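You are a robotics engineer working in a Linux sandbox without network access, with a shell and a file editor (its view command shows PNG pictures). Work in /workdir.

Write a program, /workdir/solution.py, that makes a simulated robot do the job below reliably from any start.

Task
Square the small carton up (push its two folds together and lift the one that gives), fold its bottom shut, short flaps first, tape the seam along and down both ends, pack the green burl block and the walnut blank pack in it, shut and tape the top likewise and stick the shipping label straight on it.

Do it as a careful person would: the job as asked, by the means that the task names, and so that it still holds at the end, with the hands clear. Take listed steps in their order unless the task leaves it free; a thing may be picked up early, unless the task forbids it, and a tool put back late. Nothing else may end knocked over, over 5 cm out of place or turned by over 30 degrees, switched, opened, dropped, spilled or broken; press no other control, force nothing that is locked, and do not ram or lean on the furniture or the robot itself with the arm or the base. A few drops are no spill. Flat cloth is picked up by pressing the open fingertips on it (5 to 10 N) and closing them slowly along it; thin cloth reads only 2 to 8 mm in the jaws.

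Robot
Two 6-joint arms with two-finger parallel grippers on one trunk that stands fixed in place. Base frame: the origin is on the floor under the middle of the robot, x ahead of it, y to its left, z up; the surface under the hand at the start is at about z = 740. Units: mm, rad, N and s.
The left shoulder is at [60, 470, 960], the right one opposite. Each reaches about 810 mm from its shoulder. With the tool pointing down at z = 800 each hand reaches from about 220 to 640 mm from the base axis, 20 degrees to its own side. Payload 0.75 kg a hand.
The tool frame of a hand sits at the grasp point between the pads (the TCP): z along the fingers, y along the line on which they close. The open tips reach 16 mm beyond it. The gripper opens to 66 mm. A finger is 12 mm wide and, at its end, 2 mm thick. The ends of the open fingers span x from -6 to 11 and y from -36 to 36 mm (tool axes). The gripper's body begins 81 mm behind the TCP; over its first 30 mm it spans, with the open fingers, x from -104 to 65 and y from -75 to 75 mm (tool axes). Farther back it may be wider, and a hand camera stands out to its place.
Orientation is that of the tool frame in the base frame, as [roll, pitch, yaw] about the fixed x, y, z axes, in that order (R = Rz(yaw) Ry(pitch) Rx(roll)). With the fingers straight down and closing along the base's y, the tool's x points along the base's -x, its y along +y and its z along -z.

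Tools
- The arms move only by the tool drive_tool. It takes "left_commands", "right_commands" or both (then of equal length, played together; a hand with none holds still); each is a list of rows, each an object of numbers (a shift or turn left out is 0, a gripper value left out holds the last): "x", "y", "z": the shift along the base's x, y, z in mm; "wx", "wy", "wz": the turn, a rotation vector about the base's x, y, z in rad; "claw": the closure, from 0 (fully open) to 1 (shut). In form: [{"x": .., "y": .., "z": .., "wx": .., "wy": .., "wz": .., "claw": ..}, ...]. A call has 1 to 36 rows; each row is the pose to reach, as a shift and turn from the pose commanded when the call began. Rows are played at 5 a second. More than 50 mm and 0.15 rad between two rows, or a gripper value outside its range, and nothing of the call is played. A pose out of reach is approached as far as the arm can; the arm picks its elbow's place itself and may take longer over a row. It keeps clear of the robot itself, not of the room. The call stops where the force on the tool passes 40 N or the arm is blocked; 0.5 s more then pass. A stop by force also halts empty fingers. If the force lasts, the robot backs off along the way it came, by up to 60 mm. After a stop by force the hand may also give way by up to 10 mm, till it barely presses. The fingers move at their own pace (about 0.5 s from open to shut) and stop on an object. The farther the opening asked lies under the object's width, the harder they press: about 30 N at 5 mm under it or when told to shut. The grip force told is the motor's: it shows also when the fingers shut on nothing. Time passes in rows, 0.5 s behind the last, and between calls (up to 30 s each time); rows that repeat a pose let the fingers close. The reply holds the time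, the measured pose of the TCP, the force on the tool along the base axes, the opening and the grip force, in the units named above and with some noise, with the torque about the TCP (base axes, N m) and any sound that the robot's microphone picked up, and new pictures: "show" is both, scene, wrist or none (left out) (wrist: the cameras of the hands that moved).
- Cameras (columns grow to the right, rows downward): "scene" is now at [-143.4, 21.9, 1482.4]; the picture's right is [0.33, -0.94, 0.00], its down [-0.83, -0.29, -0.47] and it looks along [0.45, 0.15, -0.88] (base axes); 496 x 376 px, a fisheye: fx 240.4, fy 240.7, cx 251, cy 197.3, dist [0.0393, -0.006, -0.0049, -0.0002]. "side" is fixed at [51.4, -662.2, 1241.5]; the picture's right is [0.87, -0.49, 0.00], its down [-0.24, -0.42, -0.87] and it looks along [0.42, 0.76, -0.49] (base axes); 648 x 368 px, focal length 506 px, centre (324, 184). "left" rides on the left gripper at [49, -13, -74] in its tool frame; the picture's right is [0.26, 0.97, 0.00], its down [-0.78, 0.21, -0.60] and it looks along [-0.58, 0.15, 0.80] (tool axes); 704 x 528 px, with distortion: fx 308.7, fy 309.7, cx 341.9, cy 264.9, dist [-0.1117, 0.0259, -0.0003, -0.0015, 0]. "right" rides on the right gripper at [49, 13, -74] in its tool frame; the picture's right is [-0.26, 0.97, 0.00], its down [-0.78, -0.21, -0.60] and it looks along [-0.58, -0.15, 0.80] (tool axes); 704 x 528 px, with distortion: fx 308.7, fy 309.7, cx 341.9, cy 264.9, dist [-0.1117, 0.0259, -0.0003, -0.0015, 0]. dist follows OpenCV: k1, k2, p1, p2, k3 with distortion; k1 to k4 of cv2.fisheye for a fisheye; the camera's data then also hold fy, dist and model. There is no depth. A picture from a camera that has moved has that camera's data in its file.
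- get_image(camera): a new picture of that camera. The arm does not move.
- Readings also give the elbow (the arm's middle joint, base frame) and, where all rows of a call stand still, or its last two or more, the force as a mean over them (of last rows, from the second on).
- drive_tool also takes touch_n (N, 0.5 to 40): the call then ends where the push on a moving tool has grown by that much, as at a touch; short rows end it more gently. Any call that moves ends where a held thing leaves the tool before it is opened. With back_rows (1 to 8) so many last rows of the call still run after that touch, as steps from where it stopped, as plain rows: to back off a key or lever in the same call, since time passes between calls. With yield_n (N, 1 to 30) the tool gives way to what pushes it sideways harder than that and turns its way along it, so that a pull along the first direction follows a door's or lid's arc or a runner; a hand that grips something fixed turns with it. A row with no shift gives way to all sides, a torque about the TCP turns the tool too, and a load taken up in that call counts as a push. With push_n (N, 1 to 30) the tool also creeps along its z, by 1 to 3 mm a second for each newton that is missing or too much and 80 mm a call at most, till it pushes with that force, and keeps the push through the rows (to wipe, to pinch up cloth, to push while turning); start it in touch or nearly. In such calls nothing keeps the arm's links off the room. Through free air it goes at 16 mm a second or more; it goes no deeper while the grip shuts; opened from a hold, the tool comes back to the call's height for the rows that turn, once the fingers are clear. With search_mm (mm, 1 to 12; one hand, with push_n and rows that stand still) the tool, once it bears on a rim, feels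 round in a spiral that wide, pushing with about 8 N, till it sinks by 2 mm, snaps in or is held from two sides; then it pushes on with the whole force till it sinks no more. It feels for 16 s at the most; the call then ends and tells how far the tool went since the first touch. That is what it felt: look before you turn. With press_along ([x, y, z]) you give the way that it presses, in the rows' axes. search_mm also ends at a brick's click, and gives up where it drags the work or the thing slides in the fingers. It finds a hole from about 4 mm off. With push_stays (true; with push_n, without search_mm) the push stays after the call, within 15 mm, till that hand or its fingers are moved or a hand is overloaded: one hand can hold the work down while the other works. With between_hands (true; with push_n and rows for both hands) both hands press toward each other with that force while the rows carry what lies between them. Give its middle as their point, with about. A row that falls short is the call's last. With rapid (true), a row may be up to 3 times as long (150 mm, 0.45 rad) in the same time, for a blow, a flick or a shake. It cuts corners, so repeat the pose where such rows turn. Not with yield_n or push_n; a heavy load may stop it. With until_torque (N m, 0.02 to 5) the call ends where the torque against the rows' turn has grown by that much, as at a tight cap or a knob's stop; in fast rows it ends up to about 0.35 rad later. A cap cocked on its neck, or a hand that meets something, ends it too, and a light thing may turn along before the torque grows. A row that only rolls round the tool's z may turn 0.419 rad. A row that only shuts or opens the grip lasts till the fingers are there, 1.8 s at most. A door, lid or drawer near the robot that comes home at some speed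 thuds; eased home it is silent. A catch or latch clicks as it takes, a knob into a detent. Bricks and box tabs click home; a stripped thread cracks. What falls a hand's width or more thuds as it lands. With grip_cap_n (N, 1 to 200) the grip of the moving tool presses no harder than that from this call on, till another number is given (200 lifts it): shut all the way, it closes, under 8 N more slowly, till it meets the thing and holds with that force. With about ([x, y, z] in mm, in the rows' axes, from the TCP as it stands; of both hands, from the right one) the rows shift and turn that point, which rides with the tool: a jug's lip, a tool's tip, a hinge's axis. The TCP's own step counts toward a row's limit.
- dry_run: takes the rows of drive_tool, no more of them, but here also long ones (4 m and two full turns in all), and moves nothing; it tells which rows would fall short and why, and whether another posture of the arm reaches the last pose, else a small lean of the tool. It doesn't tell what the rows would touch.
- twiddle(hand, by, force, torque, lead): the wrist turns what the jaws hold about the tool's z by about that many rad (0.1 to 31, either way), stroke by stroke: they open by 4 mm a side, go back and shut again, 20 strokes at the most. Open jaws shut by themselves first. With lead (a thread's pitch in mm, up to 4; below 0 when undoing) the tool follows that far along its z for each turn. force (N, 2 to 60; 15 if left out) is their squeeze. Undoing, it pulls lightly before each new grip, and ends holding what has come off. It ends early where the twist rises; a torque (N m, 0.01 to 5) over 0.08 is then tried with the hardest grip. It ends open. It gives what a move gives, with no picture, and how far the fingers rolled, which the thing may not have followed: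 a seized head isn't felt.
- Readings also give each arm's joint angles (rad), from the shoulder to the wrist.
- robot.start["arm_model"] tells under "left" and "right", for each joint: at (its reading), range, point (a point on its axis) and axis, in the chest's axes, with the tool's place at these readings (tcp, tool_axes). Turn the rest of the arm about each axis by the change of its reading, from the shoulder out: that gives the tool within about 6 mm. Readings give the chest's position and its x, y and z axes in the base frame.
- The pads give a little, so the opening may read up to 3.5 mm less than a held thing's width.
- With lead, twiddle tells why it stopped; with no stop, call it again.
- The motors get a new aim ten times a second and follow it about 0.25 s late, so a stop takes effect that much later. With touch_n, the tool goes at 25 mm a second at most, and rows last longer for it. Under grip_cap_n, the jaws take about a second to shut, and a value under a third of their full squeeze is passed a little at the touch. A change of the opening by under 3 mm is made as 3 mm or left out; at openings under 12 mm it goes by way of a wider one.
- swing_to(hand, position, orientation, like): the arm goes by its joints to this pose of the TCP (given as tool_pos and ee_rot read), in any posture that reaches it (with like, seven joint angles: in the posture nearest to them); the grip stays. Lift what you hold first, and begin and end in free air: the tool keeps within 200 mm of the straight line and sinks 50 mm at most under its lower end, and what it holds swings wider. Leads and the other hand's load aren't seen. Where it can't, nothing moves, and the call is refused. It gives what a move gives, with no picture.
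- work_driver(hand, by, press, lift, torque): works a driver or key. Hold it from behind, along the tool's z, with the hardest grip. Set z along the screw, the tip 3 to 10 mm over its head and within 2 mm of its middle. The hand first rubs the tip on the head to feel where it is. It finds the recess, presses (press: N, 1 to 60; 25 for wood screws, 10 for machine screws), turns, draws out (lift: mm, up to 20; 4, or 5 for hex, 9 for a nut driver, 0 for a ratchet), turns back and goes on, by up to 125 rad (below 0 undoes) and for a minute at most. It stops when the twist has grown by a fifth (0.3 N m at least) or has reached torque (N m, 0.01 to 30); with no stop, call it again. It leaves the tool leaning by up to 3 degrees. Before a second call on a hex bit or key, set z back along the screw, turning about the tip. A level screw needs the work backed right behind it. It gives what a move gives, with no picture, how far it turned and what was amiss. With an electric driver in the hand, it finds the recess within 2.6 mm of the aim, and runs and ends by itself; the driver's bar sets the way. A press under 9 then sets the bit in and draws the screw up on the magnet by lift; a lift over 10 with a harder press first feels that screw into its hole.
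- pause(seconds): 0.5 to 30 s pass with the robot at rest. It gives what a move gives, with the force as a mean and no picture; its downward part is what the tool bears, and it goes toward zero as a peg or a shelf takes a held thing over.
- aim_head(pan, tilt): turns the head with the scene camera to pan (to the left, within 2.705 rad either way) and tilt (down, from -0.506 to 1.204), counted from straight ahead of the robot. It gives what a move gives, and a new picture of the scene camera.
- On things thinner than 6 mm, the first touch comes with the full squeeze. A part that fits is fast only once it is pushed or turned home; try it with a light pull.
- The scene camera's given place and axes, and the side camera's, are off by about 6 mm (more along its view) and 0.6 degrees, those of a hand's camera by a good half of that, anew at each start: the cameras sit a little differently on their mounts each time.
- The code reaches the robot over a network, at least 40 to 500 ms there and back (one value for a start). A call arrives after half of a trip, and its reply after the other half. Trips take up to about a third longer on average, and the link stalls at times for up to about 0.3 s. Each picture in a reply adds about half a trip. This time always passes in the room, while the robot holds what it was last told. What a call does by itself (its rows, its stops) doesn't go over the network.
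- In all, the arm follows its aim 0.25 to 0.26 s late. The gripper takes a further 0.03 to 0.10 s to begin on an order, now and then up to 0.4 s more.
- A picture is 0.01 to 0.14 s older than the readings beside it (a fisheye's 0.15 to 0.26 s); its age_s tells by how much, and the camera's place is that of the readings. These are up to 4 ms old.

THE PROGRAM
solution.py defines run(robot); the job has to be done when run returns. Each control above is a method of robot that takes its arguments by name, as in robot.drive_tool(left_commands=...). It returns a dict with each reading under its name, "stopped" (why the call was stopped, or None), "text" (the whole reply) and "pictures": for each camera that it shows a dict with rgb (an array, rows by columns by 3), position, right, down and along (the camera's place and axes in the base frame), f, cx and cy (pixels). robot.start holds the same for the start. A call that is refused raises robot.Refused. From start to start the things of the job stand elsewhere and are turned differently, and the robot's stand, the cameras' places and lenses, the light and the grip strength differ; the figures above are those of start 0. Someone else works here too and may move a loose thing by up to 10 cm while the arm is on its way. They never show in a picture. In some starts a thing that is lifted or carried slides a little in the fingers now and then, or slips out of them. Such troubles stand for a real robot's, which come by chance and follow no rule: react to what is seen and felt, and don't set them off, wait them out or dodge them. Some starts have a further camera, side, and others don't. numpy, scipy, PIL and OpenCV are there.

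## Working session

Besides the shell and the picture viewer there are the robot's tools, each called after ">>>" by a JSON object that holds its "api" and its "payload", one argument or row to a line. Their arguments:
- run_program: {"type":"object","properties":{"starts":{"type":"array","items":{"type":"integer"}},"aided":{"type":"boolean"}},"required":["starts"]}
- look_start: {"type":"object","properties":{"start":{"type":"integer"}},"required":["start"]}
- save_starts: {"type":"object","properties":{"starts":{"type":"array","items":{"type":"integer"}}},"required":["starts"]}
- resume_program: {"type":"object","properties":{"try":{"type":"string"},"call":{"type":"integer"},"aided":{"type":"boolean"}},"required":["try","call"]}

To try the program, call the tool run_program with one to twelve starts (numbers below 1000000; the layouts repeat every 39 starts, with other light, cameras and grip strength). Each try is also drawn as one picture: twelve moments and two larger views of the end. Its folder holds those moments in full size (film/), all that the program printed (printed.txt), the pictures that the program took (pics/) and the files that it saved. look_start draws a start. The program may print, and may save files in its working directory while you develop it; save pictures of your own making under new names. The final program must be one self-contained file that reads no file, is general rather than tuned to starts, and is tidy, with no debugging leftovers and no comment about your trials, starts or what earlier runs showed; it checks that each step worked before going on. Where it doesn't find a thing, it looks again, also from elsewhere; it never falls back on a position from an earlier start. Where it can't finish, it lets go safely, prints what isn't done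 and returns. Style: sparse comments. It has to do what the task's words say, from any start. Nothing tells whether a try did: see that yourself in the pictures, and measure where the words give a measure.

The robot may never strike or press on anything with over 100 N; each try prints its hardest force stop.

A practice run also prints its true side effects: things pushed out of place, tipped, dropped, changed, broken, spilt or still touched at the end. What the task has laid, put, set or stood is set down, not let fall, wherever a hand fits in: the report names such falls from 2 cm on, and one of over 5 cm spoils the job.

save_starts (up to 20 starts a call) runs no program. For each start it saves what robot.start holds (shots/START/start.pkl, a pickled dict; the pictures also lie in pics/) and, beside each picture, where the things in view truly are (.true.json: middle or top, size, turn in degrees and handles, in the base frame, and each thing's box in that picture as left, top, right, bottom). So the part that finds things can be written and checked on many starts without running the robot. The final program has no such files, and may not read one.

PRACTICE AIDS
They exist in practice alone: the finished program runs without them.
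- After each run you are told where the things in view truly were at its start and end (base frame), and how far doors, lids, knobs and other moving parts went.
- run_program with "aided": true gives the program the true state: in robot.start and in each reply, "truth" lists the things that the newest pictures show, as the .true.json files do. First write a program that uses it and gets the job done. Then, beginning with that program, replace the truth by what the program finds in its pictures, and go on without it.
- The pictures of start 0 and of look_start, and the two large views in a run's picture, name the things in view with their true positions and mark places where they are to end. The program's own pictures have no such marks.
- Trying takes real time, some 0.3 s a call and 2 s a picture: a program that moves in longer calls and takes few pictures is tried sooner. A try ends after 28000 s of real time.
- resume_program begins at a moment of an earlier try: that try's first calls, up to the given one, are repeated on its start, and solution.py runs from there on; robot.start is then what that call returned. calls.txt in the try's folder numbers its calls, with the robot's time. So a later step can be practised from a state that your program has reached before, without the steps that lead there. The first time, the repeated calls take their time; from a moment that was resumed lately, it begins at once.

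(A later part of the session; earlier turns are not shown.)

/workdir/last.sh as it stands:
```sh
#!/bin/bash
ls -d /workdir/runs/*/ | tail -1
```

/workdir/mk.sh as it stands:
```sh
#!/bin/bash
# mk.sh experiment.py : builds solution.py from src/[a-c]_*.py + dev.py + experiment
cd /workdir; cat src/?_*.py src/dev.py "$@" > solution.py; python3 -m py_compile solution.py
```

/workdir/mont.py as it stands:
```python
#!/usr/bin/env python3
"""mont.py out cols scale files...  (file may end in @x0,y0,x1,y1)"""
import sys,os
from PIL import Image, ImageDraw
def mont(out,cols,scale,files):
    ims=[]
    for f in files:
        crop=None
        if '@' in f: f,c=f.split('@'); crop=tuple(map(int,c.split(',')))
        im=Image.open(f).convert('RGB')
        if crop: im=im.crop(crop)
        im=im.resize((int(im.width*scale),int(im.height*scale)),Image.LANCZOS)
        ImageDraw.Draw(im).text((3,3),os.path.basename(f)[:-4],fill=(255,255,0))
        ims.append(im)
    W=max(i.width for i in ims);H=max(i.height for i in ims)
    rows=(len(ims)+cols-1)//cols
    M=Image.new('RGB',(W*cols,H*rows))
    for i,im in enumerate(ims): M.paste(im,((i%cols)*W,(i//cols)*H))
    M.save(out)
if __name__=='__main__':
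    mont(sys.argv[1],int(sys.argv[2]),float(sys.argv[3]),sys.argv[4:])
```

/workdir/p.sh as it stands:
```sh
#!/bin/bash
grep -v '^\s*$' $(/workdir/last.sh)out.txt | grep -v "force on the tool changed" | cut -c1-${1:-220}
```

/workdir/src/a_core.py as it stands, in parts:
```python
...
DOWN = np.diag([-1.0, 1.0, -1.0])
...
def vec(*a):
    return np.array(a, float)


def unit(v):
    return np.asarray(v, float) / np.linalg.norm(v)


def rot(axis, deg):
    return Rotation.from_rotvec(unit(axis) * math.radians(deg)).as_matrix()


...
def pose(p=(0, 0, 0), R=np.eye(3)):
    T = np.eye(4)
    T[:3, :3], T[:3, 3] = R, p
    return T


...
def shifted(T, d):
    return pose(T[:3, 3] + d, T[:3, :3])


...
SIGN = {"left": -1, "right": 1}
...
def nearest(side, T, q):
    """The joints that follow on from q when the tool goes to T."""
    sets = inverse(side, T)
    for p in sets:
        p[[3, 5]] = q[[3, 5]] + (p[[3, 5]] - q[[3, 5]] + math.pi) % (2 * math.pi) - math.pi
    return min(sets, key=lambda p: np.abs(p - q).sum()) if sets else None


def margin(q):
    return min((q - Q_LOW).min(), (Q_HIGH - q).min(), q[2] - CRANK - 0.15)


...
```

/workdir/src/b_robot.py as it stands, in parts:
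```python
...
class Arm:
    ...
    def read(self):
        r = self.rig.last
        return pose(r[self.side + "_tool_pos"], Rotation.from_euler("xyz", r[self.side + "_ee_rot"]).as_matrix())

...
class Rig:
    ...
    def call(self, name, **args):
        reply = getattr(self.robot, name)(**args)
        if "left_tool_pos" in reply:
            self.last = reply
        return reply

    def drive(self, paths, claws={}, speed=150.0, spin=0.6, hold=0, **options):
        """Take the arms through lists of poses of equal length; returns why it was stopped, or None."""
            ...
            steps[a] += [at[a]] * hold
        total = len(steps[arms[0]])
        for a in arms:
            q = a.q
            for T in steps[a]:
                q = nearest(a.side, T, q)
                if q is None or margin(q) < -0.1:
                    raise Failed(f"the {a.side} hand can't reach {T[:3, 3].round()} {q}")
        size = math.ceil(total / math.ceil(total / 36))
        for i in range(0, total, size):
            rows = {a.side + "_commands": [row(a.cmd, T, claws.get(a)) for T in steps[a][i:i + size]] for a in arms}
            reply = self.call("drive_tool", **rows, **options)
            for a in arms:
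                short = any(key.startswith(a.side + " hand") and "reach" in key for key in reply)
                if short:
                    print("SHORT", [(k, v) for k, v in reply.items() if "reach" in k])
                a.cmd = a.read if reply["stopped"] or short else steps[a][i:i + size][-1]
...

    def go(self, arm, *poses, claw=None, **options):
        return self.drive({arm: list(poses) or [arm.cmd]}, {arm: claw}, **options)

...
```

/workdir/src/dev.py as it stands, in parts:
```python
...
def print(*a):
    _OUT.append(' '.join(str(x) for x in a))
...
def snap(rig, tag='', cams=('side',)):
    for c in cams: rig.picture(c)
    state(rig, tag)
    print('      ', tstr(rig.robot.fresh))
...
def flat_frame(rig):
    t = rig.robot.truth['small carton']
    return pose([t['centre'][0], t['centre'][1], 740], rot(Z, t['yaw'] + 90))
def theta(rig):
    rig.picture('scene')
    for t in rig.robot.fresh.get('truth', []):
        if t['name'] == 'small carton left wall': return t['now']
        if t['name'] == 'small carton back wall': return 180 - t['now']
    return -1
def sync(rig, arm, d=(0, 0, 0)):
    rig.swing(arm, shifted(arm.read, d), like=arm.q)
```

>>> {"api": "resume_program", "payload": {
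  "try": "runs/017_start32",
  "call": 35,
  "aided": true
}}

```text
start 32: the program ran to its end; ended at 117 s after 54 calls; force stops 1, the hardest at 42 N; side effects: none; picture: runs/018_start32/film.png
truly, at the start (base frame, mm): small carton middle [417.0, -20.0, 742.0], turned -84.0 degrees; green burl block middle [390.0, 190.0, 757.0], turned -5.0 degrees; small carton inside top [373.0, -24.0, 818.0], turned -84.0 degrees; walnut blank pack middle [404.0, 340.0, 751.0], turned 96.0 degrees; shipping label middle [584.0, 305.0, 815.0], turned -118.0 degrees; small carton front bottom flap middle [329.0, -29.0, 742.0], turned to 0.0 degrees (shut 90.0, open 0.0); small carton left bottom flap middle [329.0, 6.0, 748.0], turned to 0.0 degrees (shut 90.0, open 0.0); small carton back bottom flap middle [345.0, -178.0, 751.0], turned to 0.0 degrees (shut 90.0, open 0.0); small carton left wall middle [413.0, 15.0, 748.0], turned to 2.0 degrees (shut 90.0, open 0.0); maple pen blank middle [397.0, 465.0, 785.0], turned -90.0 degrees; small carton back wall middle [433.0, -169.0, 751.0], turned to 178.0 degrees (shut 90.0, open 0.0); maple pen blank middle [397.0, 510.0, 785.0], turned -90.0 degrees; label feeder middle [607.0, 292.0, 777.0], turned -118.0 degrees; blue sealing ring middle [331.0, 481.0, 767.0], turned -90.0 degrees; small carton left top flap middle [498.0, 24.0, 748.0], turned to 0.0 degrees (shut 90.0, open 0.0); small carton front top flap middle [505.0, -10.0, 742.0], turned to 0.0 degrees (shut 90.0, open 0.0)
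truly, at the end (base frame, mm): small carton middle [421.0, 68.0, 742.0], turned -90.0 degrees; green burl block middle [405.0, 209.0, 757.0], turned 3.0 degrees; small carton inside top [376.0, 68.0, 818.0], turned -90.0 degrees; walnut blank pack middle [404.0, 340.0, 751.0], turned 96.0 degrees; shipping label middle [584.0, 305.0, 815.0], turned -118.0 degrees; small carton left wall middle [421.0, 118.0, 788.0], turned to 35.1 degrees (shut 90.0, open 0.0); small carton left top flap middle [506.0, 118.0, 788.0], turned to 0.0 degrees (shut 90.0, open 0.0); small carton left bottom flap middle [336.0, 118.0, 788.0], turned to 0.0 degrees (shut 90.0, open 0.0); small carton front top flap middle [510.0, 68.0, 742.0], turned to 1.1 degrees (shut 90.0, open 0.0); small carton front bottom flap middle [332.0, 68.0, 742.0], turned to 1.1 degrees (shut 90.0, open 0.0); small carton back wall middle [421.0, -54.0, 832.0], turned to 144.9 degrees (shut 90.0, open 0.0); small carton right wall middle [421.0, -104.0, 785.0], turned to 35.1 degrees (shut 90.0, open 0.0); small carton right top flap middle [506.0, -104.0, 785.0], turned to -0.1 degrees (shut 90.0, open 0.0); small carton back top flap middle [510.0, -54.0, 832.0], turned to 0.1 degrees (shut 90.0, open 0.0); label feeder middle [607.0, 292.0, 777.0], turned -118.0 degrees; small carton right bottom flap middle [336.0, -105.0, 785.0], turned to -0.1 degrees (shut 90.0, open 0.0)
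truly, parts that move: small carton front bottom flap turns from 90 (shut) to 0 (open) degrees: 0 at the start, 0 to 1.3 on the way, 1.1 at the end; small carton left bottom flap turns from 90 (shut) to 0 (open) degrees: 0 at the start, 0 to 0 on the way, 0 at the end; small carton back bottom flap turns from 90 (shut) to 0 (open) degrees: 0 at the start, 0 to 0 on the way, 0 at the end; small carton left wall turns from 90 (shut) to 0 (open) degrees: 2 at the start, 2 to 83 on the way, 35.1 at the end; small carton back wall turns from 90 (shut) to 0 (open) degrees: 178 at the start, 97 to 178 on the way, 144.9 at the end; small carton left top flap turns from 90 (shut) to 0 (open) degrees: 0 at the start, 0 to 0 on the way, 0 at the end; small carton front top flap turns from 90 (shut) to 0 (open) degrees: 0 at the start, 0 to 2 on the way, 1.1 at the end; small carton back top flap turns from 90 (shut) to 0 (open) degrees: 0 at the start, 0 to 0.1 on the way, 0.1 at the end
```

```bash
cd /workdir && ./p.sh
```

```text
[5 t=47] pre | L p[413  99 754] e[0 0 0] F[2 1 2] g4 | R p[ 453 -309  791] e[ 0 -4 -3] F[ 0 -1  0] g30
       Kw=168.9 carton[423, -21, 742] y-84 t0; gun[506, -391, 769] y30 t0; label[584, 305, 815] y-118 t0; lw=11.1 rbf=-0.1
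[8 t=50] at | L p[413  99 754] e[0 0 0] F[2 0 2] g4 | R p[ 448 -281  784] e[-2 -3 -5] F[0 0 1] g30
       Kw=168.9 carton[423, -21, 742] y-84 t0; lw=11.1 rbf=-0.1 rtf=-0.1 rw=11.1
[10 t=52] a11 | L p[413  99 754] e[0 0 0] F[2 0 0] g3 | R p[ 445 -263  780] e[ -2 -11  -7] F[-2 -3  2] g30
       Kw=170.0 carton[423, -20, 742] y-84 t0; lw=10.0 rbf=-0.1 rtf=-0.1 rw=10.0
[12 t=54] a20 | L p[413  99 754] e[0 0 0] F[1 3 4] g3 | R p[ 445 -262  793] e[ -2 -16 -14] F[ 0 -7  0] g28
       Kw=169.5 carton[423, -19, 746] y-84 t2; lw=10.5 rbf=-0.1 rtf=-0.1 rw=10.5
[14 t=56] a30 | L p[413 100 754] e[-1  0  0] F[1 4 5] g3 | R p[ 442 -251  816] e[ -3 -12 -14] F[ 0 -3 -1] g32
       Kw=155.2 carton[422, -20, 742] y-84 t0; lw=24.8 rbf=-0.1 rtf=-0.1 rw=24.8
[17 t=57] a45 | L p[413 100 754] e[-1  0  0] F[1 3 2] g2 | R p[ 444 -235  844] e[  0 -16 -17] F[ 0 -5  0] g31
       Kw=142.4 carton[423, -20, 742] y-84 t0; ftf=0.1 lw=37.6 rbf=-0.1 rtf=-0.1 rw=37.6
[19 t=60] a60 | L p[413 100 754] e[-1  1 -1] F[2 4 2] g2 | R p[ 446 -212  868] e[  5 -20 -15] F[ 0 -7  3] g32
       Kw=128.7 carton[425, -19, 742] y-83 t0; ftf=0.1 lw=51.3 rbf=-0.1 rtf=-0.1 rw=51.3
[21 t=62] a72 | L p[413 100 754] e[0 1 0] F[1 3 3] g1 | R p[ 446 -182  888] e[  8 -18  -8] F[-2 -8  4] g34
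       Kw=113.9 carton[427, -19, 742] y-82 t0; ftf=0.2 lw=66.1 rbf=-0.1 rtf=-0.1 rw=66.1
  [22] STOPPED stopped in row 5 (right hand): the held thing left the tool; the commanded pose is now the meas
[23 t=65] Lout | L p[399 150 779] e[0 0 0] F[ 0  3 -2] g3 | R p[ 439 -172  887] e[ 1 -8 -8] F[ 0 -1  0] g29
       Kw=131.6 carton[413, 30, 766] y-82 t1; ftf=0.2 lw=48.4 rbf=-0.1 rtf=-0.1 rw=48.4
[26 t=68] top90 | L p[403 154 779] e[4 4 0] F[ 0  4 -1] g3 | R p[ 442 -141  888] e[  8 -20  -7] F[-3 -6  3] g32
       Kw=113.5 carton[415, 35, 757] y-82 t7; ftf=2.0 lw=66.5 rbf=-0.1 rtf=-0.1 rw=66.5
[32 t=74] top110 | L p[409 162 779] e[10 12  0] F[-2 10  3] g2 | R p[ 455 -103  897] e[ 26 -33  12] F[ -7 -19  18] g32
       Kw=98.0 carton[429, 43, 755] y-79 t7; ftf=1.3 lw=82.0 rbf=-0.1 rtf=-0.1 rw=82.0
  [38] STOPPED stopped in row 3 (right hand): the force on the tool passed its limit at 42 N (the readings are
[39 t=84] top130 | L p[421 176 780] e[22 27  0] F[-2  2  7] g2 | R p[479 -90 896] e[0 0 0] F[ 3 -1  2] g32
       Kw=99.4 carton[448, 59, 755] y-77 t7; fbf=1.3 ftf=1.3 lw=80.6 rbf=-0.1 rtf=-0.1 rw=80.6
[41 t=86] back120 | L p[424 180 780] e[25 31  0] F[-3  5  7] g2 | R p[459 -84 898] e[ 32 -28   9] F[  6 -10   7] g32
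       Kw=97.0 carton[442, 60, 755] y-82 t6; fbf=1.3 ftf=1.3 lw=83.0 rbf=-0.1 rtf=-0.1 rw=83.0
[43 t=88] back110 | L p[424 180 780] e[25 31  0] F[-2  4  6] g2 | R p[436 -86 898] e[ 7 -6 -2] F[ 4 -1  1] g31
       Kw=97.1 carton[431, 59, 754] y-88 t7; fbf=1.3 ftf=1.3 lw=82.9 rbf=-0.1 rtf=-0.1 rw=82.9
[45 t=89] back100 | L p[424 180 780] e[25 30  0] F[-2  3  4] g3 | R p[ 428 -103  902] e[-4  2 -5] F[ 2  1 -1] g30
       Kw=106.3 carton[425, 57, 759] y-91 t5; fbf=1.3 ftf=1.3 lw=73.7 rbf=-0.1 rtf=-0.1 rw=73.7
[47 t=91] back90 | L p[422 178 780] e[23 28  0] F[-1  1  1] g4 | R p[ 430 -127  907] e[-5  4 -3] F[ 3  1 -2] g30
       Ktf=0.1 Kw=141.0 carton[421, 68, 742] y-90 t0; fbf=1.1 ftf=1.1 lw=39.0 rbf=-0.1 rtf=-0.1 rw=39.0
[49 t=93] back80 | L p[422 177 780] e[22 28  0] F[0 1 1] g4 | R p[ 432 -153  906] e[-5  4 -1] F[2 1 0] g30
       Ktf=0.1 Kw=144.9 carton[421, 68, 742] y-90 t0; fbf=1.1 ftf=1.1 lw=35.1 rbf=-0.1 rtf=-0.1 rw=35.1
[51 t=96] off | L p[422 177 780] e[22 28  0] F[0 0 0] g4 | R p[ 438 -212  954] e[-6  5 -3] F[ 1  0 -1] g30
       Ktf=0.1 Kw=144.9 carton[421, 68, 742] y-90 t0; fbf=1.1 ftf=1.1 lw=35.1 rbf=-0.1 rtf=-0.1 rw=35.1
[54 t=117] later | L p[422 177 780] e[22 28  1] F[-1  1  0] g4 | R p[ 437 -212  954] e[-6  5 -3] F[1 1 0] g30
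       Ktf=0.1 Kw=144.9 carton[421, 68, 742] y-90 t0; fbf=1.1 ftf=1.1 lw=35.1 rbf=-0.1 rtf=-0.1 rw=35.1
```

```bash
cd /workdir && ls runs/018_start32/pics/*side.png && python3 mont.py v/a.png 2 1.0 runs/018_start32/pics/*side.png
```

```text
runs/018_start32/pics/047_side.png
runs/018_start32/pics/059_side.png
runs/018_start32/pics/075_side.png
runs/018_start32/pics/099_side.png
```

View /workdir/v/a.png

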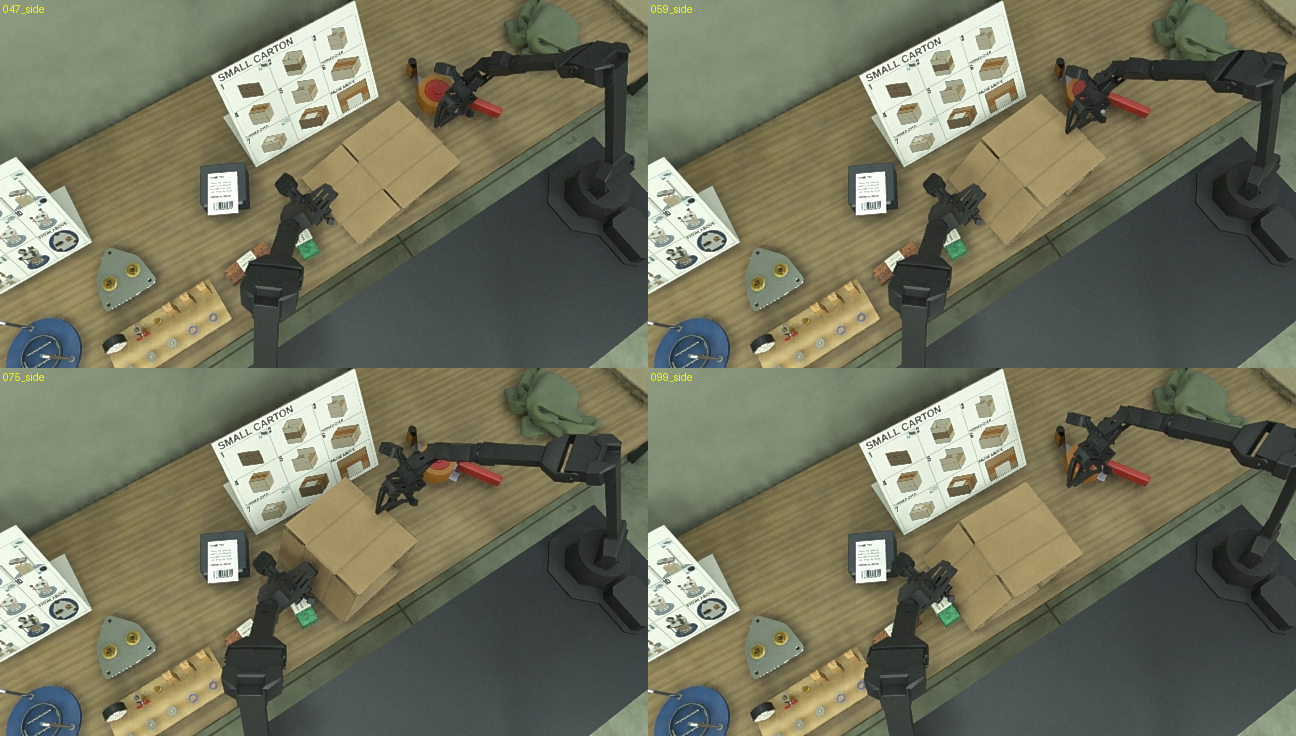

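```bash
cd /workdir && python3 - <<'EOF'
import re
s=open('src/b_robot.py').read()
print(s[s.index('        size = math.ceil'):s.index('    def go(')])
EOF
grep -n "" runs/018_start32/calls.txt | sed -n '50,62p' | cut -c1-200
cat > ex/f3.py <<'EOF'
def experiment(rig):
    L, R = rig.left, rig.right
    C = pose([427, -19, 740], rot(Z, 7)); ey = C[:3, 1]
    C0 = pose([423, -21, 740], rot(Z, 6))
    RR = rot(X, 40) @ DOWN
    def rp(y, z): return C0 @ pose(vec(0, y, z) - RR @ vec(0, -6, 8), RR)
    def arc(a, pre, up=6):
        a = math.radians(a)
        y, z = -110 - 150 * math.cos(a), 3.6 + 150 * math.sin(a)
        d = unit(vec(110 - y, 3.6 - z))
        return rp(y + pre * d[0], z + pre * d[1] + up)
    R.cmd = arc(72, 15)
    def wall(a, r):
        a = math.radians(a)
        return rp(-110 - r * math.cos(a) + 10, 3.6 + r * math.sin(a))
    def go(*a, **k):
        for _ in range(3):
            if not rig.go(*a, **k): break
    go(R, wall(74, 138), speed=40); snap(rig, 'press', ('scene',))
    go(L, shifted(L.cmd, ey * 30 + Z * 3), speed=60); snap(rig, 'Lback', ('scene',))
    go(L, shifted(L.cmd, ey * 20 + Z * 60), shifted(L.cmd, ey * 170 + Z * 150), speed=120); snap(rig, 'Lout', ('scene',))
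    for a in (90, 105, 120, 135, 150):
        go(R, wall(a - 8, 138), wall(a, 138), speed=60); snap(rig, 'a%d' % a, ('scene', 'side') if a in (120, 150) else ('scene',))
    for a in (135, 120, 105, 90):
        go(R, wall(a, 160), speed=60); snap(rig, 'back%d' % a, ('scene',))
    go(R, shifted(R.cmd, -ey * 60 + Z * 60), speed=60); snap(rig, 'off', ('scene',))
    rig.call('pause', seconds=20); snap(rig, 'later', ('scene', 'side'))
EOF
./mk.sh ex/f3.py
```

```text
        size = math.ceil(total / math.ceil(total / 36))
        for i in range(0, total, size):
            rows = {a.side + "_commands": [row(a.cmd, T, claws.get(a)) for T in steps[a][i:i + size]] for a in arms}
            reply = self.call("drive_tool", **rows, **options)
            for a in arms:
                short = any(key.startswith(a.side + " hand") and "reach" in key for key in reply)
                if short:
                    print("SHORT", [(k, v) for k, v in reply.items() if "reach" in k])
                a.cmd = a.read if reply["stopped"] or short else steps[a][i:i + size][-1]
            if reply["stopped"]:
                return reply["stopped"]


50:50 57.4 s drive_tool
51:51 57.7 s get_image
52:52 58.0 s get_image
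53:53 60.2 s drive_tool
54:54 60.4 s get_image
55:55 62.4 s drive_tool
56:56 62.7 s get_image
57:57 64.9 s drive_tool
58:58 65.2 s get_image
59:59 66.4 s drive_tool
60:60 67.8 s drive_tool
61:61 68.0 s get_image
62:62 69.5 s drive_tool
```

>>> {"api": "resume_program", "payload": {
  "try": "runs/018_start32",
  "call": 56,
  "aided": true
}}

```text
start 32: the program ran to its end; ended at 115 s after 32 calls; force stops 0; side effects: none; picture: runs/019_start32/film.png
truly, at the start (base frame, mm): small carton middle [417.0, -20.0, 742.0], turned -84.0 degrees; green burl block middle [390.0, 190.0, 757.0], turned -5.0 degrees; small carton inside top [373.0, -24.0, 818.0], turned -84.0 degrees; walnut blank pack middle [404.0, 340.0, 751.0], turned 96.0 degrees; shipping label middle [584.0, 305.0, 815.0], turned -118.0 degrees; small carton front bottom flap middle [329.0, -29.0, 742.0], turned to 0.0 degrees (shut 90.0, open 0.0); small carton left bottom flap middle [329.0, 6.0, 748.0], turned to 0.0 degrees (shut 90.0, open 0.0); small carton back bottom flap middle [345.0, -178.0, 751.0], turned to 0.0 degrees (shut 90.0, open 0.0); small carton left wall middle [413.0, 15.0, 748.0], turned to 2.0 degrees (shut 90.0, open 0.0); maple pen blank middle [397.0, 465.0, 785.0], turned -90.0 degrees; small carton back wall middle [433.0, -169.0, 751.0], turned to 178.0 degrees (shut 90.0, open 0.0); maple pen blank middle [397.0, 510.0, 785.0], turned -90.0 degrees; label feeder middle [607.0, 292.0, 777.0], turned -118.0 degrees; blue sealing ring middle [331.0, 481.0, 767.0], turned -90.0 degrees; small carton left top flap middle [498.0, 24.0, 748.0], turned to 0.0 degrees (shut 90.0, open 0.0); small carton front top flap middle [505.0, -10.0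, 742.0], turned to 0.0 degrees (shut 90.0, open 0.0)
truly, at the end (base frame, mm): small carton middle [408.0, 68.0, 761.0], turned -81.0 degrees; green burl block middle [390.0, 190.0, 757.0], turned -5.0 degrees; small carton inside top [367.0, 48.0, 836.0], turned -81.0 degrees; walnut blank pack middle [404.0, 340.0, 751.0], turned 96.0 degrees; shipping label middle [584.0, 305.0, 815.0], turned -118.0 degrees; maple pen blank middle [397.0, 465.0, 785.0], turned -90.0 degrees; small carton back wall middle [433.0, -80.0, 777.0], turned to 165.5 degrees (shut 90.0, open 0.0); small carton back bottom flap middle [345.0, -94.0, 777.0], turned to 0.0 degrees (shut 90.0, open 0.0); small carton left wall middle [403.0, 101.0, 790.0], turned to 14.5 degrees (shut 90.0, open 0.0); small carton back top flap middle [521.0, -65.0, 777.0], turned to 0.0 degrees (shut 90.0, open 0.0); small carton left top flap middle [487.0, 115.0, 789.0], turned to 0.2 degrees (shut 90.0, open 0.0); small carton right bottom flap middle [355.0, -127.0, 748.0], turned to 0.4 degrees (shut 90.0, open 0.0); blue sealing ring middle [331.0, 481.0, 767.0], turned -90.0 degrees; maple pen blank middle [397.0, 510.0, 785.0], turned -90.0 degrees; small carton left bottom flap middle [319.0, 87.0, 789.0], turned to 0.1 degrees (shut 90.0, open 0.0); label feeder middle [607.0, 292.0, 777.0], turned -118.0 degrees
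truly, parts that move: small carton front bottom flap turns from 90 (shut) to 0 (open) degrees: 0 at the start, 0 to 1.1 on the way, 0.9 at the end; small carton left bottom flap turns from 90 (shut) to 0 (open) degrees: 0 at the start, 0 to 0.1 on the way, 0.1 at the end; small carton back bottom flap turns from 90 (shut) to 0 (open) degrees: 0 at the start, 0 to 0 on the way, 0 at the end; small carton left wall turns from 90 (shut) to 0 (open) degrees: 2 at the start, 2 to 67.3 on the way, 14.5 at the end; small carton back wall turns from 90 (shut) to 0 (open) degrees: 178 at the start, 112.7 to 178 on the way, 165.5 at the end; small carton left top flap turns from 90 (shut) to 0 (open) degrees: 0 at the start, 0 to 0.2 on the way, 0.2 at the end; small carton front top flap turns from 90 (shut) to 0 (open) degrees: 0 at the start, 0 to 0.4 on the way, 0.4 at the end; small carton right wall turns from 90 (shut) to 0 (open) degrees: 11.1 at the start, 10 to 67.3 on the way, 14.5 at the end
```

```bash
cd /workdir && ./p.sh
```

```text
[2 t=64] press | L p[413 101 754] e[0 0 0] F[1 5 0] g1 | R p[ 448 -180  888] e[ 10 -21   2] F[ -5 -12  14] g33
       Kw=112.7 carton[427, -19, 742] y-81 t0; ftf=0.2 label[584, 305, 815] y-118 t0; lw=67.3 rbf=-0.1 rtf=-0.1 rw=67.3
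[4 t=66] Lback | L p[404 124 754] e[-5 -6 -3] F[2 0 0] g2 | R p[ 444 -171  882] e[  6 -12  -4] F[ 0 -5  4] g31
       Kw=119.0 carton[420, 4, 742] y-81 t0; ftf=0.2 lw=61.0 rbf=-0.1 rtf=-0.1 rw=61.0
  [5] STOPPED stopped in row 8 (right hand): the held thing left the tool; the commanded pose is now the meas
[7 t=72] Lout | L p[391 295 905] e[ 2 -4 -1] F[ 2 -1  0] g4 | R p[ 435 -162  880] e[-2 -4 -7] F[0 0 1] g30
       Kw=160.1 carton[408, 66, 760] y-80 t10; ltf=0.2 lw=19.9 rbf=0.4 rw=19.9
[9 t=74] a90 | L p[391 295 905] e[ 2 -4 -1] F[3 0 0] g4 | R p[ 431 -129  886] e[-3 -8 -5] F[-2 -2  0] g30
       Kw=160.1 carton[408, 66, 760] y-80 t10; fbf=1.1 ltf=0.2 lw=19.9 rbf=0.4 rw=19.9
[11 t=76] a105 | L p[391 295 905] e[ 2 -4 -1] F[ 3  0 -1] g4 | R p[428 -93 880] e[-2 -7 -6] F[-2 -2  0] g30
       Kw=160.1 carton[408, 66, 760] y-80 t10; fbf=1.1 ftf=0.4 lbf=0.1 lw=19.9 rbf=0.4 rw=19.9
[14 t=78] a120 | L p[391 295 905] e[ 2 -4 -1] F[ 3 -1 -1] g4 | R p[425 -60 867] e[-2 -7 -6] F[-2 -2  0] g30
       Kw=160.1 carton[408, 66, 760] y-80 t10; fbf=1.1 ftf=0.4 lbf=0.1 ltf=0.2 lw=19.9 rbf=0.4 rw=19.9
[16 t=80] a135 | L p[391 295 905] e[ 2 -4 -1] F[2 0 0] g4 | R p[422 -33 843] e[-1 -9 -8] F[-2 -3  0] g30
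       Kw=160.1 carton[408, 66, 760] y-80 t10; fbf=1.1 ftf=0.4 lbf=0.1 ltf=0.2 lw=19.9 rbf=0.4 rw=19.9
[19 t=82] a150 | L p[391 295 905] e[ 2 -4 -1] F[ 1 -1  0] g4 | R p[420 -14 814] e[ -1 -12  -8] F[-2 -3  1] g30
       Kw=165.2 carton[409, 68, 761] y-81 t10; fbf=0.9 ftf=0.4 lbf=0.1 ltf=0.2 lw=14.8 rbf=0.4 rw=14.8
[21 t=84] back135 | L p[391 295 905] e[ 2 -4 -1] F[ 2 -1  0] g4 | R p[416 -17 843] e[ -5  -8 -24] F[-1  0 -2] g30
       Kw=165.5 carton[408, 68, 761] y-81 t10; fbf=0.9 ftf=0.4 lbf=0.1 ltf=0.2 lw=14.5 rbf=0.4 rw=14.5
[23 t=86] back120 | L p[391 295 905] e[ 2 -4 -1] F[ 2 -1  0] g4 | R p[422 -43 876] e[ -3  -1 -17] F[2 2 0] g30
       Kw=165.5 carton[408, 68, 761] y-81 t10; fbf=0.9 ftf=0.4 lbf=0.1 ltf=0.2 lw=14.5 rbf=0.4 rw=14.5
[25 t=88] back105 | L p[391 295 905] e[ 2 -4 -1] F[ 1 -1 -1] g4 | R p[426 -82 892] e[ -3  -2 -16] F[4 2 0] g30
       Kw=165.5 carton[408, 68, 761] y-81 t10; fbf=0.9 ftf=0.4 lbf=0.1 lw=14.5 rbf=0.4 rw=14.5
[27 t=90] back90 | L p[391 295 905] e[ 2 -4 -1] F[ 2 -1 -1] g4 | R p[ 432 -122  901] e[ -2  -1 -13] F[2 2 0] g30
       Kw=165.5 carton[408, 68, 761] y-81 t10; fbf=0.9 ltf=0.2 lw=14.5 rbf=0.4 rw=14.5
[29 t=93] off | L p[391 295 905] e[ 2 -4 -1] F[ 2 -1  0] g4 | R p[ 439 -181  961] e[ -2  -1 -13] F[ 2  0 -1] g30
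       Kw=165.5 carton[408, 68, 761] y-81 t10; lbf=0.1 ltf=0.2 lw=14.5 rbf=0.4 rw=14.5
[32 t=114] later | L p[390 295 905] e[ 2 -4 -1] F[ 2 -1  0] g4 | R p[ 439 -181  962] e[ -2  -1 -12] F[ 2  0 -1] g30
       Kw=165.5 carton[408, 68, 761] y-81 t10; lbf=0.1 ltf=0.2 lw=14.5 rbf=0.4 rw=14.5
```

```bash
cd /workdir
python3 - <<'EOF'
s=open('/workdir/src/b_robot.py').read()
s=s.replace('''    def go(self, arm, *poses, claw=None, **options):''','''    def push(self, paths, claws={}, **options):
        """Like drive, for fingers that only push: losing touch is no reason to stop."""
        for _ in range(4):
            stop = self.drive(paths, claws, **options)
            if not stop or "left the tool" not in stop:
                return stop
            paths = {a: p[-1:] for a, p in paths.items()}

    def go(self, arm, *poses, claw=None, **options):''')
open('/workdir/src/b_robot.py','w').write(s)
EOF
cat > ex/f4.py <<'EOF'
def experiment(rig):
    L, R = rig.left, rig.right
    rig.call('aim_head', pan=-0.2, tilt=0.95)
    tl, tr, gl, gr = 25, 25, 4, 17
    C = flat_frame(rig); ey = C[:3, 1]
    ol, orr = vec(0, -gl / 2 - 2, 16), vec(0, gr / 2 + 2, 16)
    def lp(y, z, t=25): Rm = rot(X, -t) @ DOWN; return C @ pose(vec(0, y, z) - Rm @ ol, Rm)
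    def rp(y, z, t=25, o=orr): Rm = rot(X, t) @ DOWN; return C @ pose(vec(0, y, z) - Rm @ o, Rm)
    rig.drive({L: [lp(120, 80, 42)], R: [rp(-275, 80)]}, {L: 1 - gl / 66, R: 1 - gr / 66})
    rig.drive({L: [lp(120, 14, 42)], R: [rp(-275, 20)]}, speed=80)
    rig.go(L, shifted(L.cmd, [0, 0, -25]), touch_n=3)
    rig.go(R, shifted(R.cmd, [0, 0, -25]), touch_n=3)
    L0, R0 = L.cmd, R.cmd
    snap(rig, 'down', ('side', 'scene'))
    rig.push({L: [shifted(L0, -ey * 14), shifted(L0, -ey * 36 + Z * 6)], R: [shifted(R0, ey * 17), shifted(R0, ey * 47 + Z * 9)]}, speed=40)
    snap(rig, 'press', ('scene',))
    for k in range(6):
        rig.push({R: [shifted(R.cmd, Z * 10 + ey * (1 + k * 0.5))]}, speed=20)
        th = theta(rig); print(k, th, end='') if 0 else None
        if th > 12: break
    snap(rig, 'lift%d' % k, ('scene',))
    rig.push({L: [shifted(L0, -ey * 18 + Z * 2)], R: [shifted(R.read, -ey * 5)]}, speed=50)
    rig.push({R: [shifted(R.cmd, -ey * 30)]}, speed=50); snap(rig, 'rel', ('scene',))
    C = flat_frame(rig); ey = C[:3, 1]
    def fork(y, z): return rp(y, z, 40, vec(0, -6, 8))
    def arc(a, pre, up=10):
        a = math.radians(a)
        y, z = -110 - 150 * math.cos(a), 3.6 + 150 * math.sin(a)
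        d = unit(vec(110 - y, 3.6 - z))
        return fork(y + pre * d[0], z + pre * d[1] + up)
    rig.go(R, fork(-290, 50), claw=1 - 30 / 66)
    rig.push({R: [arc(11, 0, 6), arc(11, 25, 6), arc(20, 25), arc(30, 22), arc(45, 18)]}, speed=60); snap(rig, 'a45', ('scene',))
    for a in (60, 75, 90, 98):
        rig.push({R: [arc(a, 15)]}, speed=60); snap(rig, 'a%d' % a, ('scene', 'side') if a == 98 else ('scene',))
    def wall(a, r):
        a = math.radians(a)
        return fork(-110 - r * math.cos(a) + 10, 3.6 + r * math.sin(a))
    rig.push({R: [wall(95, 138)]}, speed=40); snap(rig, 'press', ('scene',))
    rig.push({L: [shifted(L.cmd, ey * 30 + Z * 3)]}, speed=60); snap(rig, 'Lback', ('scene',))
    rig.push({L: [shifted(L.cmd, ey * 20 + Z * 60), shifted(L.cmd, ey * 170 + Z * 150)]}, speed=120); snap(rig, 'Lout', ('scene',))
    for a in (110, 125, 140):
        rig.push({R: [wall(a - 8, 138), wall(a, 138)]}, speed=60); snap(rig, 'a%d' % a, ('scene', 'side') if a in (140,) else ('scene',))
    for a in (125, 110, 95):
        rig.push({R: [wall(a, 165)]}, speed=60); snap(rig, 'back%d' % a, ('scene',))
    rig.push({R: [shifted(R.cmd, -ey * 60 + Z * 60)]}, speed=60); snap(rig, 'off', ('scene',))
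    rig.call('pause', seconds=20); snap(rig, 'later', ('scene', 'side'))
EOF
./mk.sh ex/f4.py
```

```text
(no output)
```

>>> {"api": "run_program", "payload": {
  "starts": [11],
  "aided": true
}}

```text
start 11: the program ran to its end; ended at 96 s after 62 calls; force stops 0; side effects: none; picture: runs/020_start11/film.png
truly, at the start (base frame, mm): small carton middle [423.0, -108.0, 742.0], turned -76.0 degrees; green burl block middle [345.0, 211.0, 757.0], turned -105.0 degrees; small carton inside top [379.0, -119.0, 818.0], turned -76.0 degrees; walnut blank pack middle [475.0, 257.0, 751.0], turned -102.0 degrees; shipping label middle [608.0, 72.0, 815.0], turned -100.0 degrees; maple pen blank middle [397.0, 315.0, 785.0], turned -90.0 degrees; maple pen blank middle [397.0, 360.0, 785.0], turned -90.0 degrees; blue sealing ring middle [331.0, 331.0, 767.0], turned -90.0 degrees; maple pen blank middle [397.0, 405.0, 785.0], turned -90.0 degrees; blue sealing ring middle [331.0, 387.0, 767.0], turned -90.0 degrees; small carton left bottom flap middle [332.0, -94.0, 748.0], turned to 0.0 degrees (shut 90.0, open 0.0); small carton front bottom flap middle [336.0, -129.0, 742.0], turned to 0.0 degrees (shut 90.0, open 0.0); push-in hose tail middle [397.0, 448.0, 769.0], turned -90.0 degrees; wide steel washer middle [331.0, 443.0, 767.0], turned -90.0 degrees; fittings board middle [365.0, 440.0, 755.0], turned -90.0 degrees; small carton left wall middle [414.0, -74.0, 748.0], turned to 2.0 degrees (shut 90.0, open 0.0)
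truly, at the end (base frame, mm): small carton middle [415.0, -78.0, 742.0], turned -74.0 degrees; green burl block middle [344.0, 213.0, 757.0], turned -106.0 degrees; small carton inside top [372.0, -90.0, 818.0], turned -74.0 degrees; walnut blank pack middle [475.0, 257.0, 751.0], turned -102.0 degrees; shipping label middle [608.0, 72.0, 815.0], turned -100.0 degrees; maple pen blank middle [397.0, 315.0, 785.0], turned -90.0 degrees; blue sealing ring middle [331.0, 331.0, 767.0], turned -90.0 degrees; small carton back wall middle [455.0, -223.0, 751.0], turned to 178.0 degrees (shut 90.0, open 0.0); maple pen blank middle [397.0, 360.0, 785.0], turned -90.0 degrees; small carton right wall middle [464.0, -257.0, 744.0], turned to 2.0 degrees (shut 90.0, open 0.0); small carton back bottom flap middle [369.0, -246.0, 751.0], turned to -0.0 degrees (shut 90.0, open 0.0); small carton right bottom flap middle [382.0, -279.0, 745.0], turned to 0.3 degrees (shut 90.0, open 0.0); small carton back top flap middle [540.0, -199.0, 751.0], turned to 0.2 degrees (shut 90.0, open 0.0); small carton right top flap middle [546.0, -234.0, 744.0], turned to -0.1 degrees (shut 90.0, open 0.0); blue sealing ring middle [331.0, 387.0, 767.0], turned -90.0 degrees; maple pen blank middle [397.0, 405.0, 785.0], turned -90.0 degrees
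truly, parts that move: small carton left bottom flap turns from 90 (shut) to 0 (open) degrees: 0 at the start, 0 to 0 on the way, 0 at the end; small carton front bottom flap turns from 90 (shut) to 0 (open) degrees: 0 at the start, 0 to 0.1 on the way, 0.1 at the end; small carton left wall turns from 90 (shut) to 0 (open) degrees: 2 at the start, 2 to 3.7 on the way, 2 at the end; small carton right wall turns from 90 (shut) to 0 (open) degrees: 2 at the start, 2 to 3.6 on the way, 2 at the end; small carton right bottom flap turns from 90 (shut) to 0 (open) degrees: -0 at the start, -0 to 0.3 on the way, 0.3 at the end; small carton left top flap turns from 90 (shut) to 0 (open) degrees: 0 at the start, 0 to 0 on the way, 0 at the end; small carton back wall turns from 90 (shut) to 0 (open) degrees: 178 at the start, 176.4 to 178 on the way, 178 at the end; small carton right top flap turns from 90 (shut) to 0 (open) degrees: -0 at the start, -0.1 to -0 on the way, -0.1 at the end
```

```bash
cd /workdir && ./p.sh
```

```text
[7 t=11] down | L p[389  26 753] e[0 0 0] F[0 1 5] g4 | R p[ 491 -390  765] e[0 0 0] F[1 1 3] g17
       carton[423, -108, 742] y-76 t0; gun[533, -515, 769] y-6 t0; label[608, 72, 815] y-100 t0; lw=2.0 rw=2.0
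[9 t=15] press | L p[404   5 755] e[ 6 14 -4] F[-6 15  6] g5 | R p[ 488 -377  768] e[  8 -33  -6] F[  5 -13  -3] g15
       Kw=177.2 carton[427, -106, 742] y-77 t0; lw=2.8 rw=2.8
[22 t=27] lift5 | L p[404   5 756] e[ 6 14 -3] F[-8 16 10] g5 | R p[ 487 -371  826] e[ 10 -40  -7] F[  3 -13   0] g15
       Kw=176.4 carton[428, -105, 758] y-77 t9; lw=3.6 rw=3.6
  [23] STOPPED stopped in row 5 (left hand): the held thing left the tool; the commanded pose is now the measu
[26 t=34] rel | L p[399   9 756] e[5 0 1] F[ 3 -2  0] g4 | R p[ 493 -402  828] e[-2  2  2] F[-3  0  1] g17
       Ktf=0.2 carton[425, -103, 742] y-77 t0; fbf=0.1 lw=2.0 rbf=0.3 rw=2.0
[29 t=39] a45 | L p[399   9 756] e[5 0 1] F[ 2 -2  1] g4 | R p[ 471 -299  858] e[ 1 -2 -6] F[ 2  0 -1] g30
       Ktf=0.2 carton[425, -103, 742] y-77 t0; fbf=0.1 lw=2.0 rbf=0.3 rw=2.0
[31 t=42] a60 | L p[399   9 756] e[5 0 1] F[ 2 -2  1] g4 | R p[ 463 -273  878] e[-1 -3 -9] F[-1 -1  0] g30
       Ktf=0.2 carton[425, -103, 742] y-77 t0; fbf=0.1 lw=2.0 rbf=0.3 rw=2.0
[33 t=44] a75 | L p[399   9 756] e[5 0 1] F[ 3 -2  1] g4 | R p[ 455 -239  891] e[ -1  -3 -10] F[ 0  0 -2] g30
       Ktf=0.2 carton[425, -103, 742] y-77 t0; fbf=0.1 lw=2.0 rbf=0.3 rw=2.0
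[35 t=46] a90 | L p[399   9 756] e[5 0 1] F[ 2 -2  1] g4 | R p[ 446 -203  896] e[-1 -4 -9] F[ 1  0 -2] g30
       Ktf=0.2 carton[425, -103, 742] y-77 t0; fbf=0.1 lw=2.0 rbf=0.3 rw=2.0
[38 t=48] a98 | L p[399   9 756] e[5 0 1] F[ 2 -1  1] g4 | R p[ 442 -184  899] e[ 0 -5 -4] F[-2  0  0] g30
       Ktf=0.2 carton[425, -103, 742] y-77 t0; fbf=0.1 lw=2.0 rbf=0.3 rtf=-0.1 rw=2.0
[40 t=51] press | L p[399   9 756] e[5 0 1] F[ 2 -2  2] g4 | R p[ 447 -188  896] e[2 2 5] F[1 0 1] g30
       Ktf=0.2 carton[425, -103, 742] y-77 t0; fbf=0.1 lw=2.0 rbf=0.3 rtf=-0.1 rw=2.0
[42 t=53] Lback | L p[384  35 756] e[-3 -3 -2] F[ 2 -2  0] g4 | R p[ 447 -188  896] e[2 2 5] F[1 0 2] g30
       Ktf=0.2 carton[415, -78, 742] y-74 t0; fbf=0.1 lw=2.0 rbf=0.3 rtf=-0.1 rw=2.0
[44 t=56] Lout | L p[350 198 912] e[ 1 -6  4] F[ 0 -1 -1] g4 | R p[ 447 -188  896] e[2 2 5] F[0 1 1] g30
       Ktf=0.2 carton[415, -78, 742] y-74 t0; fbf=0.1 lw=2.0 rbf=0.3 rtf=-0.1 rw=2.0
[46 t=58] a110 | L p[349 198 912] e[ 1 -5  4] F[ 2 -2 -2] g4 | R p[ 437 -159  884] e[ 0 -4  0] F[-2 -2  1] g30
       Ktf=0.2 carton[415, -78, 742] y-74 t0; fbf=0.1 lw=2.0 rbf=0.3 rtf=-0.1 rw=2.0
[48 t=61] a125 | L p[349 198 912] e[ 1 -5  4] F[ 2 -1  0] g4 | R p[ 430 -129  866] e[ 0 -5  0] F[-3 -2  1] g30
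       Ktf=0.2 carton[415, -78, 742] y-74 t0; fbf=0.1 lw=2.0 rbf=0.3 rw=2.0
[51 t=63] a140 | L p[349 198 912] e[ 1 -5  4] F[ 2 -1  0] g4 | R p[ 424 -103  842] e[ 0 -5  0] F[-2 -2  0] g30
       Ktf=0.2 carton[415, -78, 742] y-74 t0; fbf=0.1 lw=2.0 rw=2.0
[53 t=66] back125 | L p[349 198 912] e[ 1 -5  4] F[ 2 -1 -2] g4 | R p[ 423 -108  875] e[ -3   0 -14] F[-1  0 -1] g30
       Ktf=0.2 carton[415, -78, 742] y-74 t0; fbf=0.1 lw=2.0 rw=2.0
[55 t=68] back110 | L p[349 198 912] e[ 1 -5  4] F[ 2 -1  0] g4 | R p[ 438 -144  901] e[ 3  2 -7] F[ 4  2 -1] g30
       Ktf=0.2 carton[415, -78, 742] y-74 t0; fbf=0.1 lw=2.0 rw=2.0
[57 t=70] back95 | L p[349 198 912] e[ 1 -5  4] F[ 1 -2 -1] g4 | R p[ 448 -185  912] e[ 3  2 -6] F[ 3  1 -1] g30
       Ktf=0.2 carton[415, -78, 742] y-74 t0; fbf=0.1 lw=2.0 rbf=0.3 rtf=-0.1 rw=2.0
[59 t=73] off | L p[349 198 912] e[ 1 -5  4] F[ 2 -2 -2] g4 | R p[ 458 -244  967] e[  0   2 -11] F[ 0  0 -2] g30
       Ktf=0.2 carton[415, -78, 742] y-74 t0; rbf=0.3 rtf=-0.1 rw=2.0
[62 t=95] later | L p[349 199 912] e[ 1 -5  4] F[ 1 -2 -1] g4 | R p[ 458 -244  967] e[  0   2 -11] F[ 0  0 -2] g30
       Ktf=0.2 carton[415, -78, 742] y-74 t0; rbf=0.3 rtf=-0.1 rw=2.0
```

```bash
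cd /workdir && cat > ex/f5.py <<'EOF'
def experiment(rig):
    L, R = rig.left, rig.right
    rng = np.random.default_rng(1)
    data = []
    def rec(tag, prev):
        for a in (L, R):
            data.append(dict(side=a.side, tag=tag, cmd=a.cmd, read=a.read, q=a.q, F=a.force, M=np.array(rig.last[a.side + '_moment']), prev=prev[a.side]))
    for a in (L, R): sync(rig, a)
    for k in range(30):
        tgt = {}
        for a in (L, R):
            s = -SIGN[a.side]
            while True:
                T = pose([rng.uniform(300, 520), s * rng.uniform(130, 420), rng.uniform(900, 1080)], rot(X, -s * rng.uniform(-10, 70)) @ rot(Y, rng.uniform(-40, 10)) @ rot(Z, rng.uniform(-60, 60)) @ DOWN)
                q = nearest(a.side, T, a.q)
                if q is not None and margin(q) > 0.2 and abs(q[4]) > 0.3 and abs(q - a.q).max() < 1.2: break
            tgt[a] = [T]
        prev = {a.side: a.cmd for a in (L, R)}
        try:
            rig.drive(tgt, speed=200, spin=0.7)
        except Failed as e:
            print(e); continue
        rec('move', prev)
        if k % 3 == 0:
            rig.call('pause', seconds=1.5); rec('pause', prev)
        if k % 2 == 0:
            for j in range(2):
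                prev = {a.side: a.cmd for a in (L, R)}
                rig.drive({a: [shifted(a.cmd, rng.normal(size=3) * 6)] for a in (L, R)}); rec('small', prev)
    pickle.dump(data, open('/workdir/cal_free.pkl', 'wb'))
    print(rig.last['text'])
EOF
./mk.sh ex/f5.py
```

```text
(no output)
```

>>> {"api": "run_program", "payload": {
  "starts": [11],
  "aided": true
}}

```text
start 11: the program ran to its end; ended at 137 s after 72 calls; force stops 0; side effects: none; picture: runs/021_start11/film.png
truly, at the start (base frame, mm): small carton middle [423.0, -108.0, 742.0], turned -76.0 degrees; green burl block middle [345.0, 211.0, 757.0], turned -105.0 degrees; small carton inside top [379.0, -119.0, 818.0], turned -76.0 degrees; walnut blank pack middle [475.0, 257.0, 751.0], turned -102.0 degrees; shipping label middle [608.0, 72.0, 815.0], turned -100.0 degrees; maple pen blank middle [397.0, 315.0, 785.0], turned -90.0 degrees; maple pen blank middle [397.0, 360.0, 785.0], turned -90.0 degrees; blue sealing ring middle [331.0, 331.0, 767.0], turned -90.0 degrees; maple pen blank middle [397.0, 405.0, 785.0], turned -90.0 degrees; blue sealing ring middle [331.0, 387.0, 767.0], turned -90.0 degrees; small carton left bottom flap middle [332.0, -94.0, 748.0], turned to 0.0 degrees (shut 90.0, open 0.0); small carton front bottom flap middle [336.0, -129.0, 742.0], turned to 0.0 degrees (shut 90.0, open 0.0); push-in hose tail middle [397.0, 448.0, 769.0], turned -90.0 degrees; wide steel washer middle [331.0, 443.0, 767.0], turned -90.0 degrees; fittings board middle [365.0, 440.0, 755.0], turned -90.0 degrees; small carton left wall middle [414.0, -74.0, 748.0], turned to 2.0 degrees (shut 90.0, open 0.0)
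truly, at the end (base frame, mm): small carton middle [423.0, -108.0, 742.0], turned -76.0 degrees; green burl block middle [345.0, 211.0, 757.0], turned -105.0 degrees; small carton inside top [379.0, -119.0, 818.0], turned -76.0 degrees; walnut blank pack middle [475.0, 257.0, 751.0], turned -102.0 degrees; shipping label middle [608.0, 72.0, 815.0], turned -100.0 degrees; blue sealing ring middle [331.0, 331.0, 767.0], turned -90.0 degrees; maple pen blank middle [397.0, 315.0, 785.0], turned -90.0 degrees; maple pen blank middle [397.0, 360.0, 785.0], turned -90.0 degrees; blue sealing ring middle [331.0, 387.0, 767.0], turned -90.0 degrees; maple pen blank middle [397.0, 405.0, 785.0], turned -90.0 degrees; wide steel washer middle [331.0, 443.0, 767.0], turned -90.0 degrees; small carton back bottom flap middle [372.0, -275.0, 751.0], turned to 0.0 degrees (shut 90.0, open 0.0); fittings board middle [365.0, 440.0, 755.0], turned -90.0 degrees; small carton right bottom flap middle [384.0, -308.0, 744.0], turned to -0.0 degrees (shut 90.0, open 0.0); push-in hose tail middle [397.0, 448.0, 769.0], turned -90.0 degrees; wide steel washer middle [331.0, 499.0, 767.0], turned -90.0 degrees
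truly, parts that move: small carton left bottom flap turns from 90 (shut) to 0 (open) degrees: 0 at the start, 0 to 0 on the way, 0 at the end; small carton front bottom flap turns from 90 (shut) to 0 (open) degrees: 0 at the start, 0 to 0 on the way, 0 at the end; small carton left wall turns from 90 (shut) to 0 (open) degrees: 2 at the start, 2 to 2 on the way, 2 at the end; small carton right bottom flap turns from 90 (shut) to 0 (open) degrees: -0 at the start, -0 to -0 on the way, -0 at the end; small carton back bottom flap turns from 90 (shut) to 0 (open) degrees: 0 at the start, 0 to 0 on the way, 0 at the end; small carton right wall turns from 90 (shut) to 0 (open) degrees: 2 at the start, 2 to 2 on the way, 2 at the end; small carton back wall turns from 90 (shut) to 0 (open) degrees: 178 at the start, 178 to 178 on the way, 178 at the end; small carton right top flap turns from 90 (shut) to 0 (open) degrees: -0 at the start, -0 to -0 on the way, -0 at the end
```

```bash
cd /workdir && ./p.sh | head -30; ls *.pkl
```

```text
time_s: 136.5
left_tool_pos: [302.4, 256.8, 945.2]
left_ee_rot: [3.098, 0.027, 2.82]
left_contact_force: [1.7, -1.0, -0.1]
left_moment: [-0.03, -0.03, 0.04]
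left_finger_gap: 65.9
left_grasp_force: 0.0
left_joint angles: [0.752, -0.047, 0.0, 2.021, -0.056, 1.162, 0.454]
left_elbow: [92.8, 438.9, 1262.0]
right_tool_pos: [325.4, -329.3, 1009.9]
right_ee_rot: [-2.88, 0.119, -2.629]
right_contact_force: [-1.1, -0.8, -0.3]
right_moment: [0.0, 0.03, 0.06]
right_finger_gap: 65.9
right_grasp_force: 0.0
right_joint angles: [0.67, -0.234, 0.0, 2.021, -0.288, 1.293, 0.243]
right_elbow: [51.0, -476.9, 1266.2]
left joints allow a turn about the tool's z of: [3.491, -2.618]
right joints allow a turn about the tool's z of: [2.793, -3.316]
chest position: [0.1, -0.1, 960.0]
chest axes: [[1.0, 0.0, 0.0], [0.0, 1.0, 0.0], [0.0, 0.0, 1.0]]
head pan, tilt: [-0.138, 0.853]
cal_free.pkl
```

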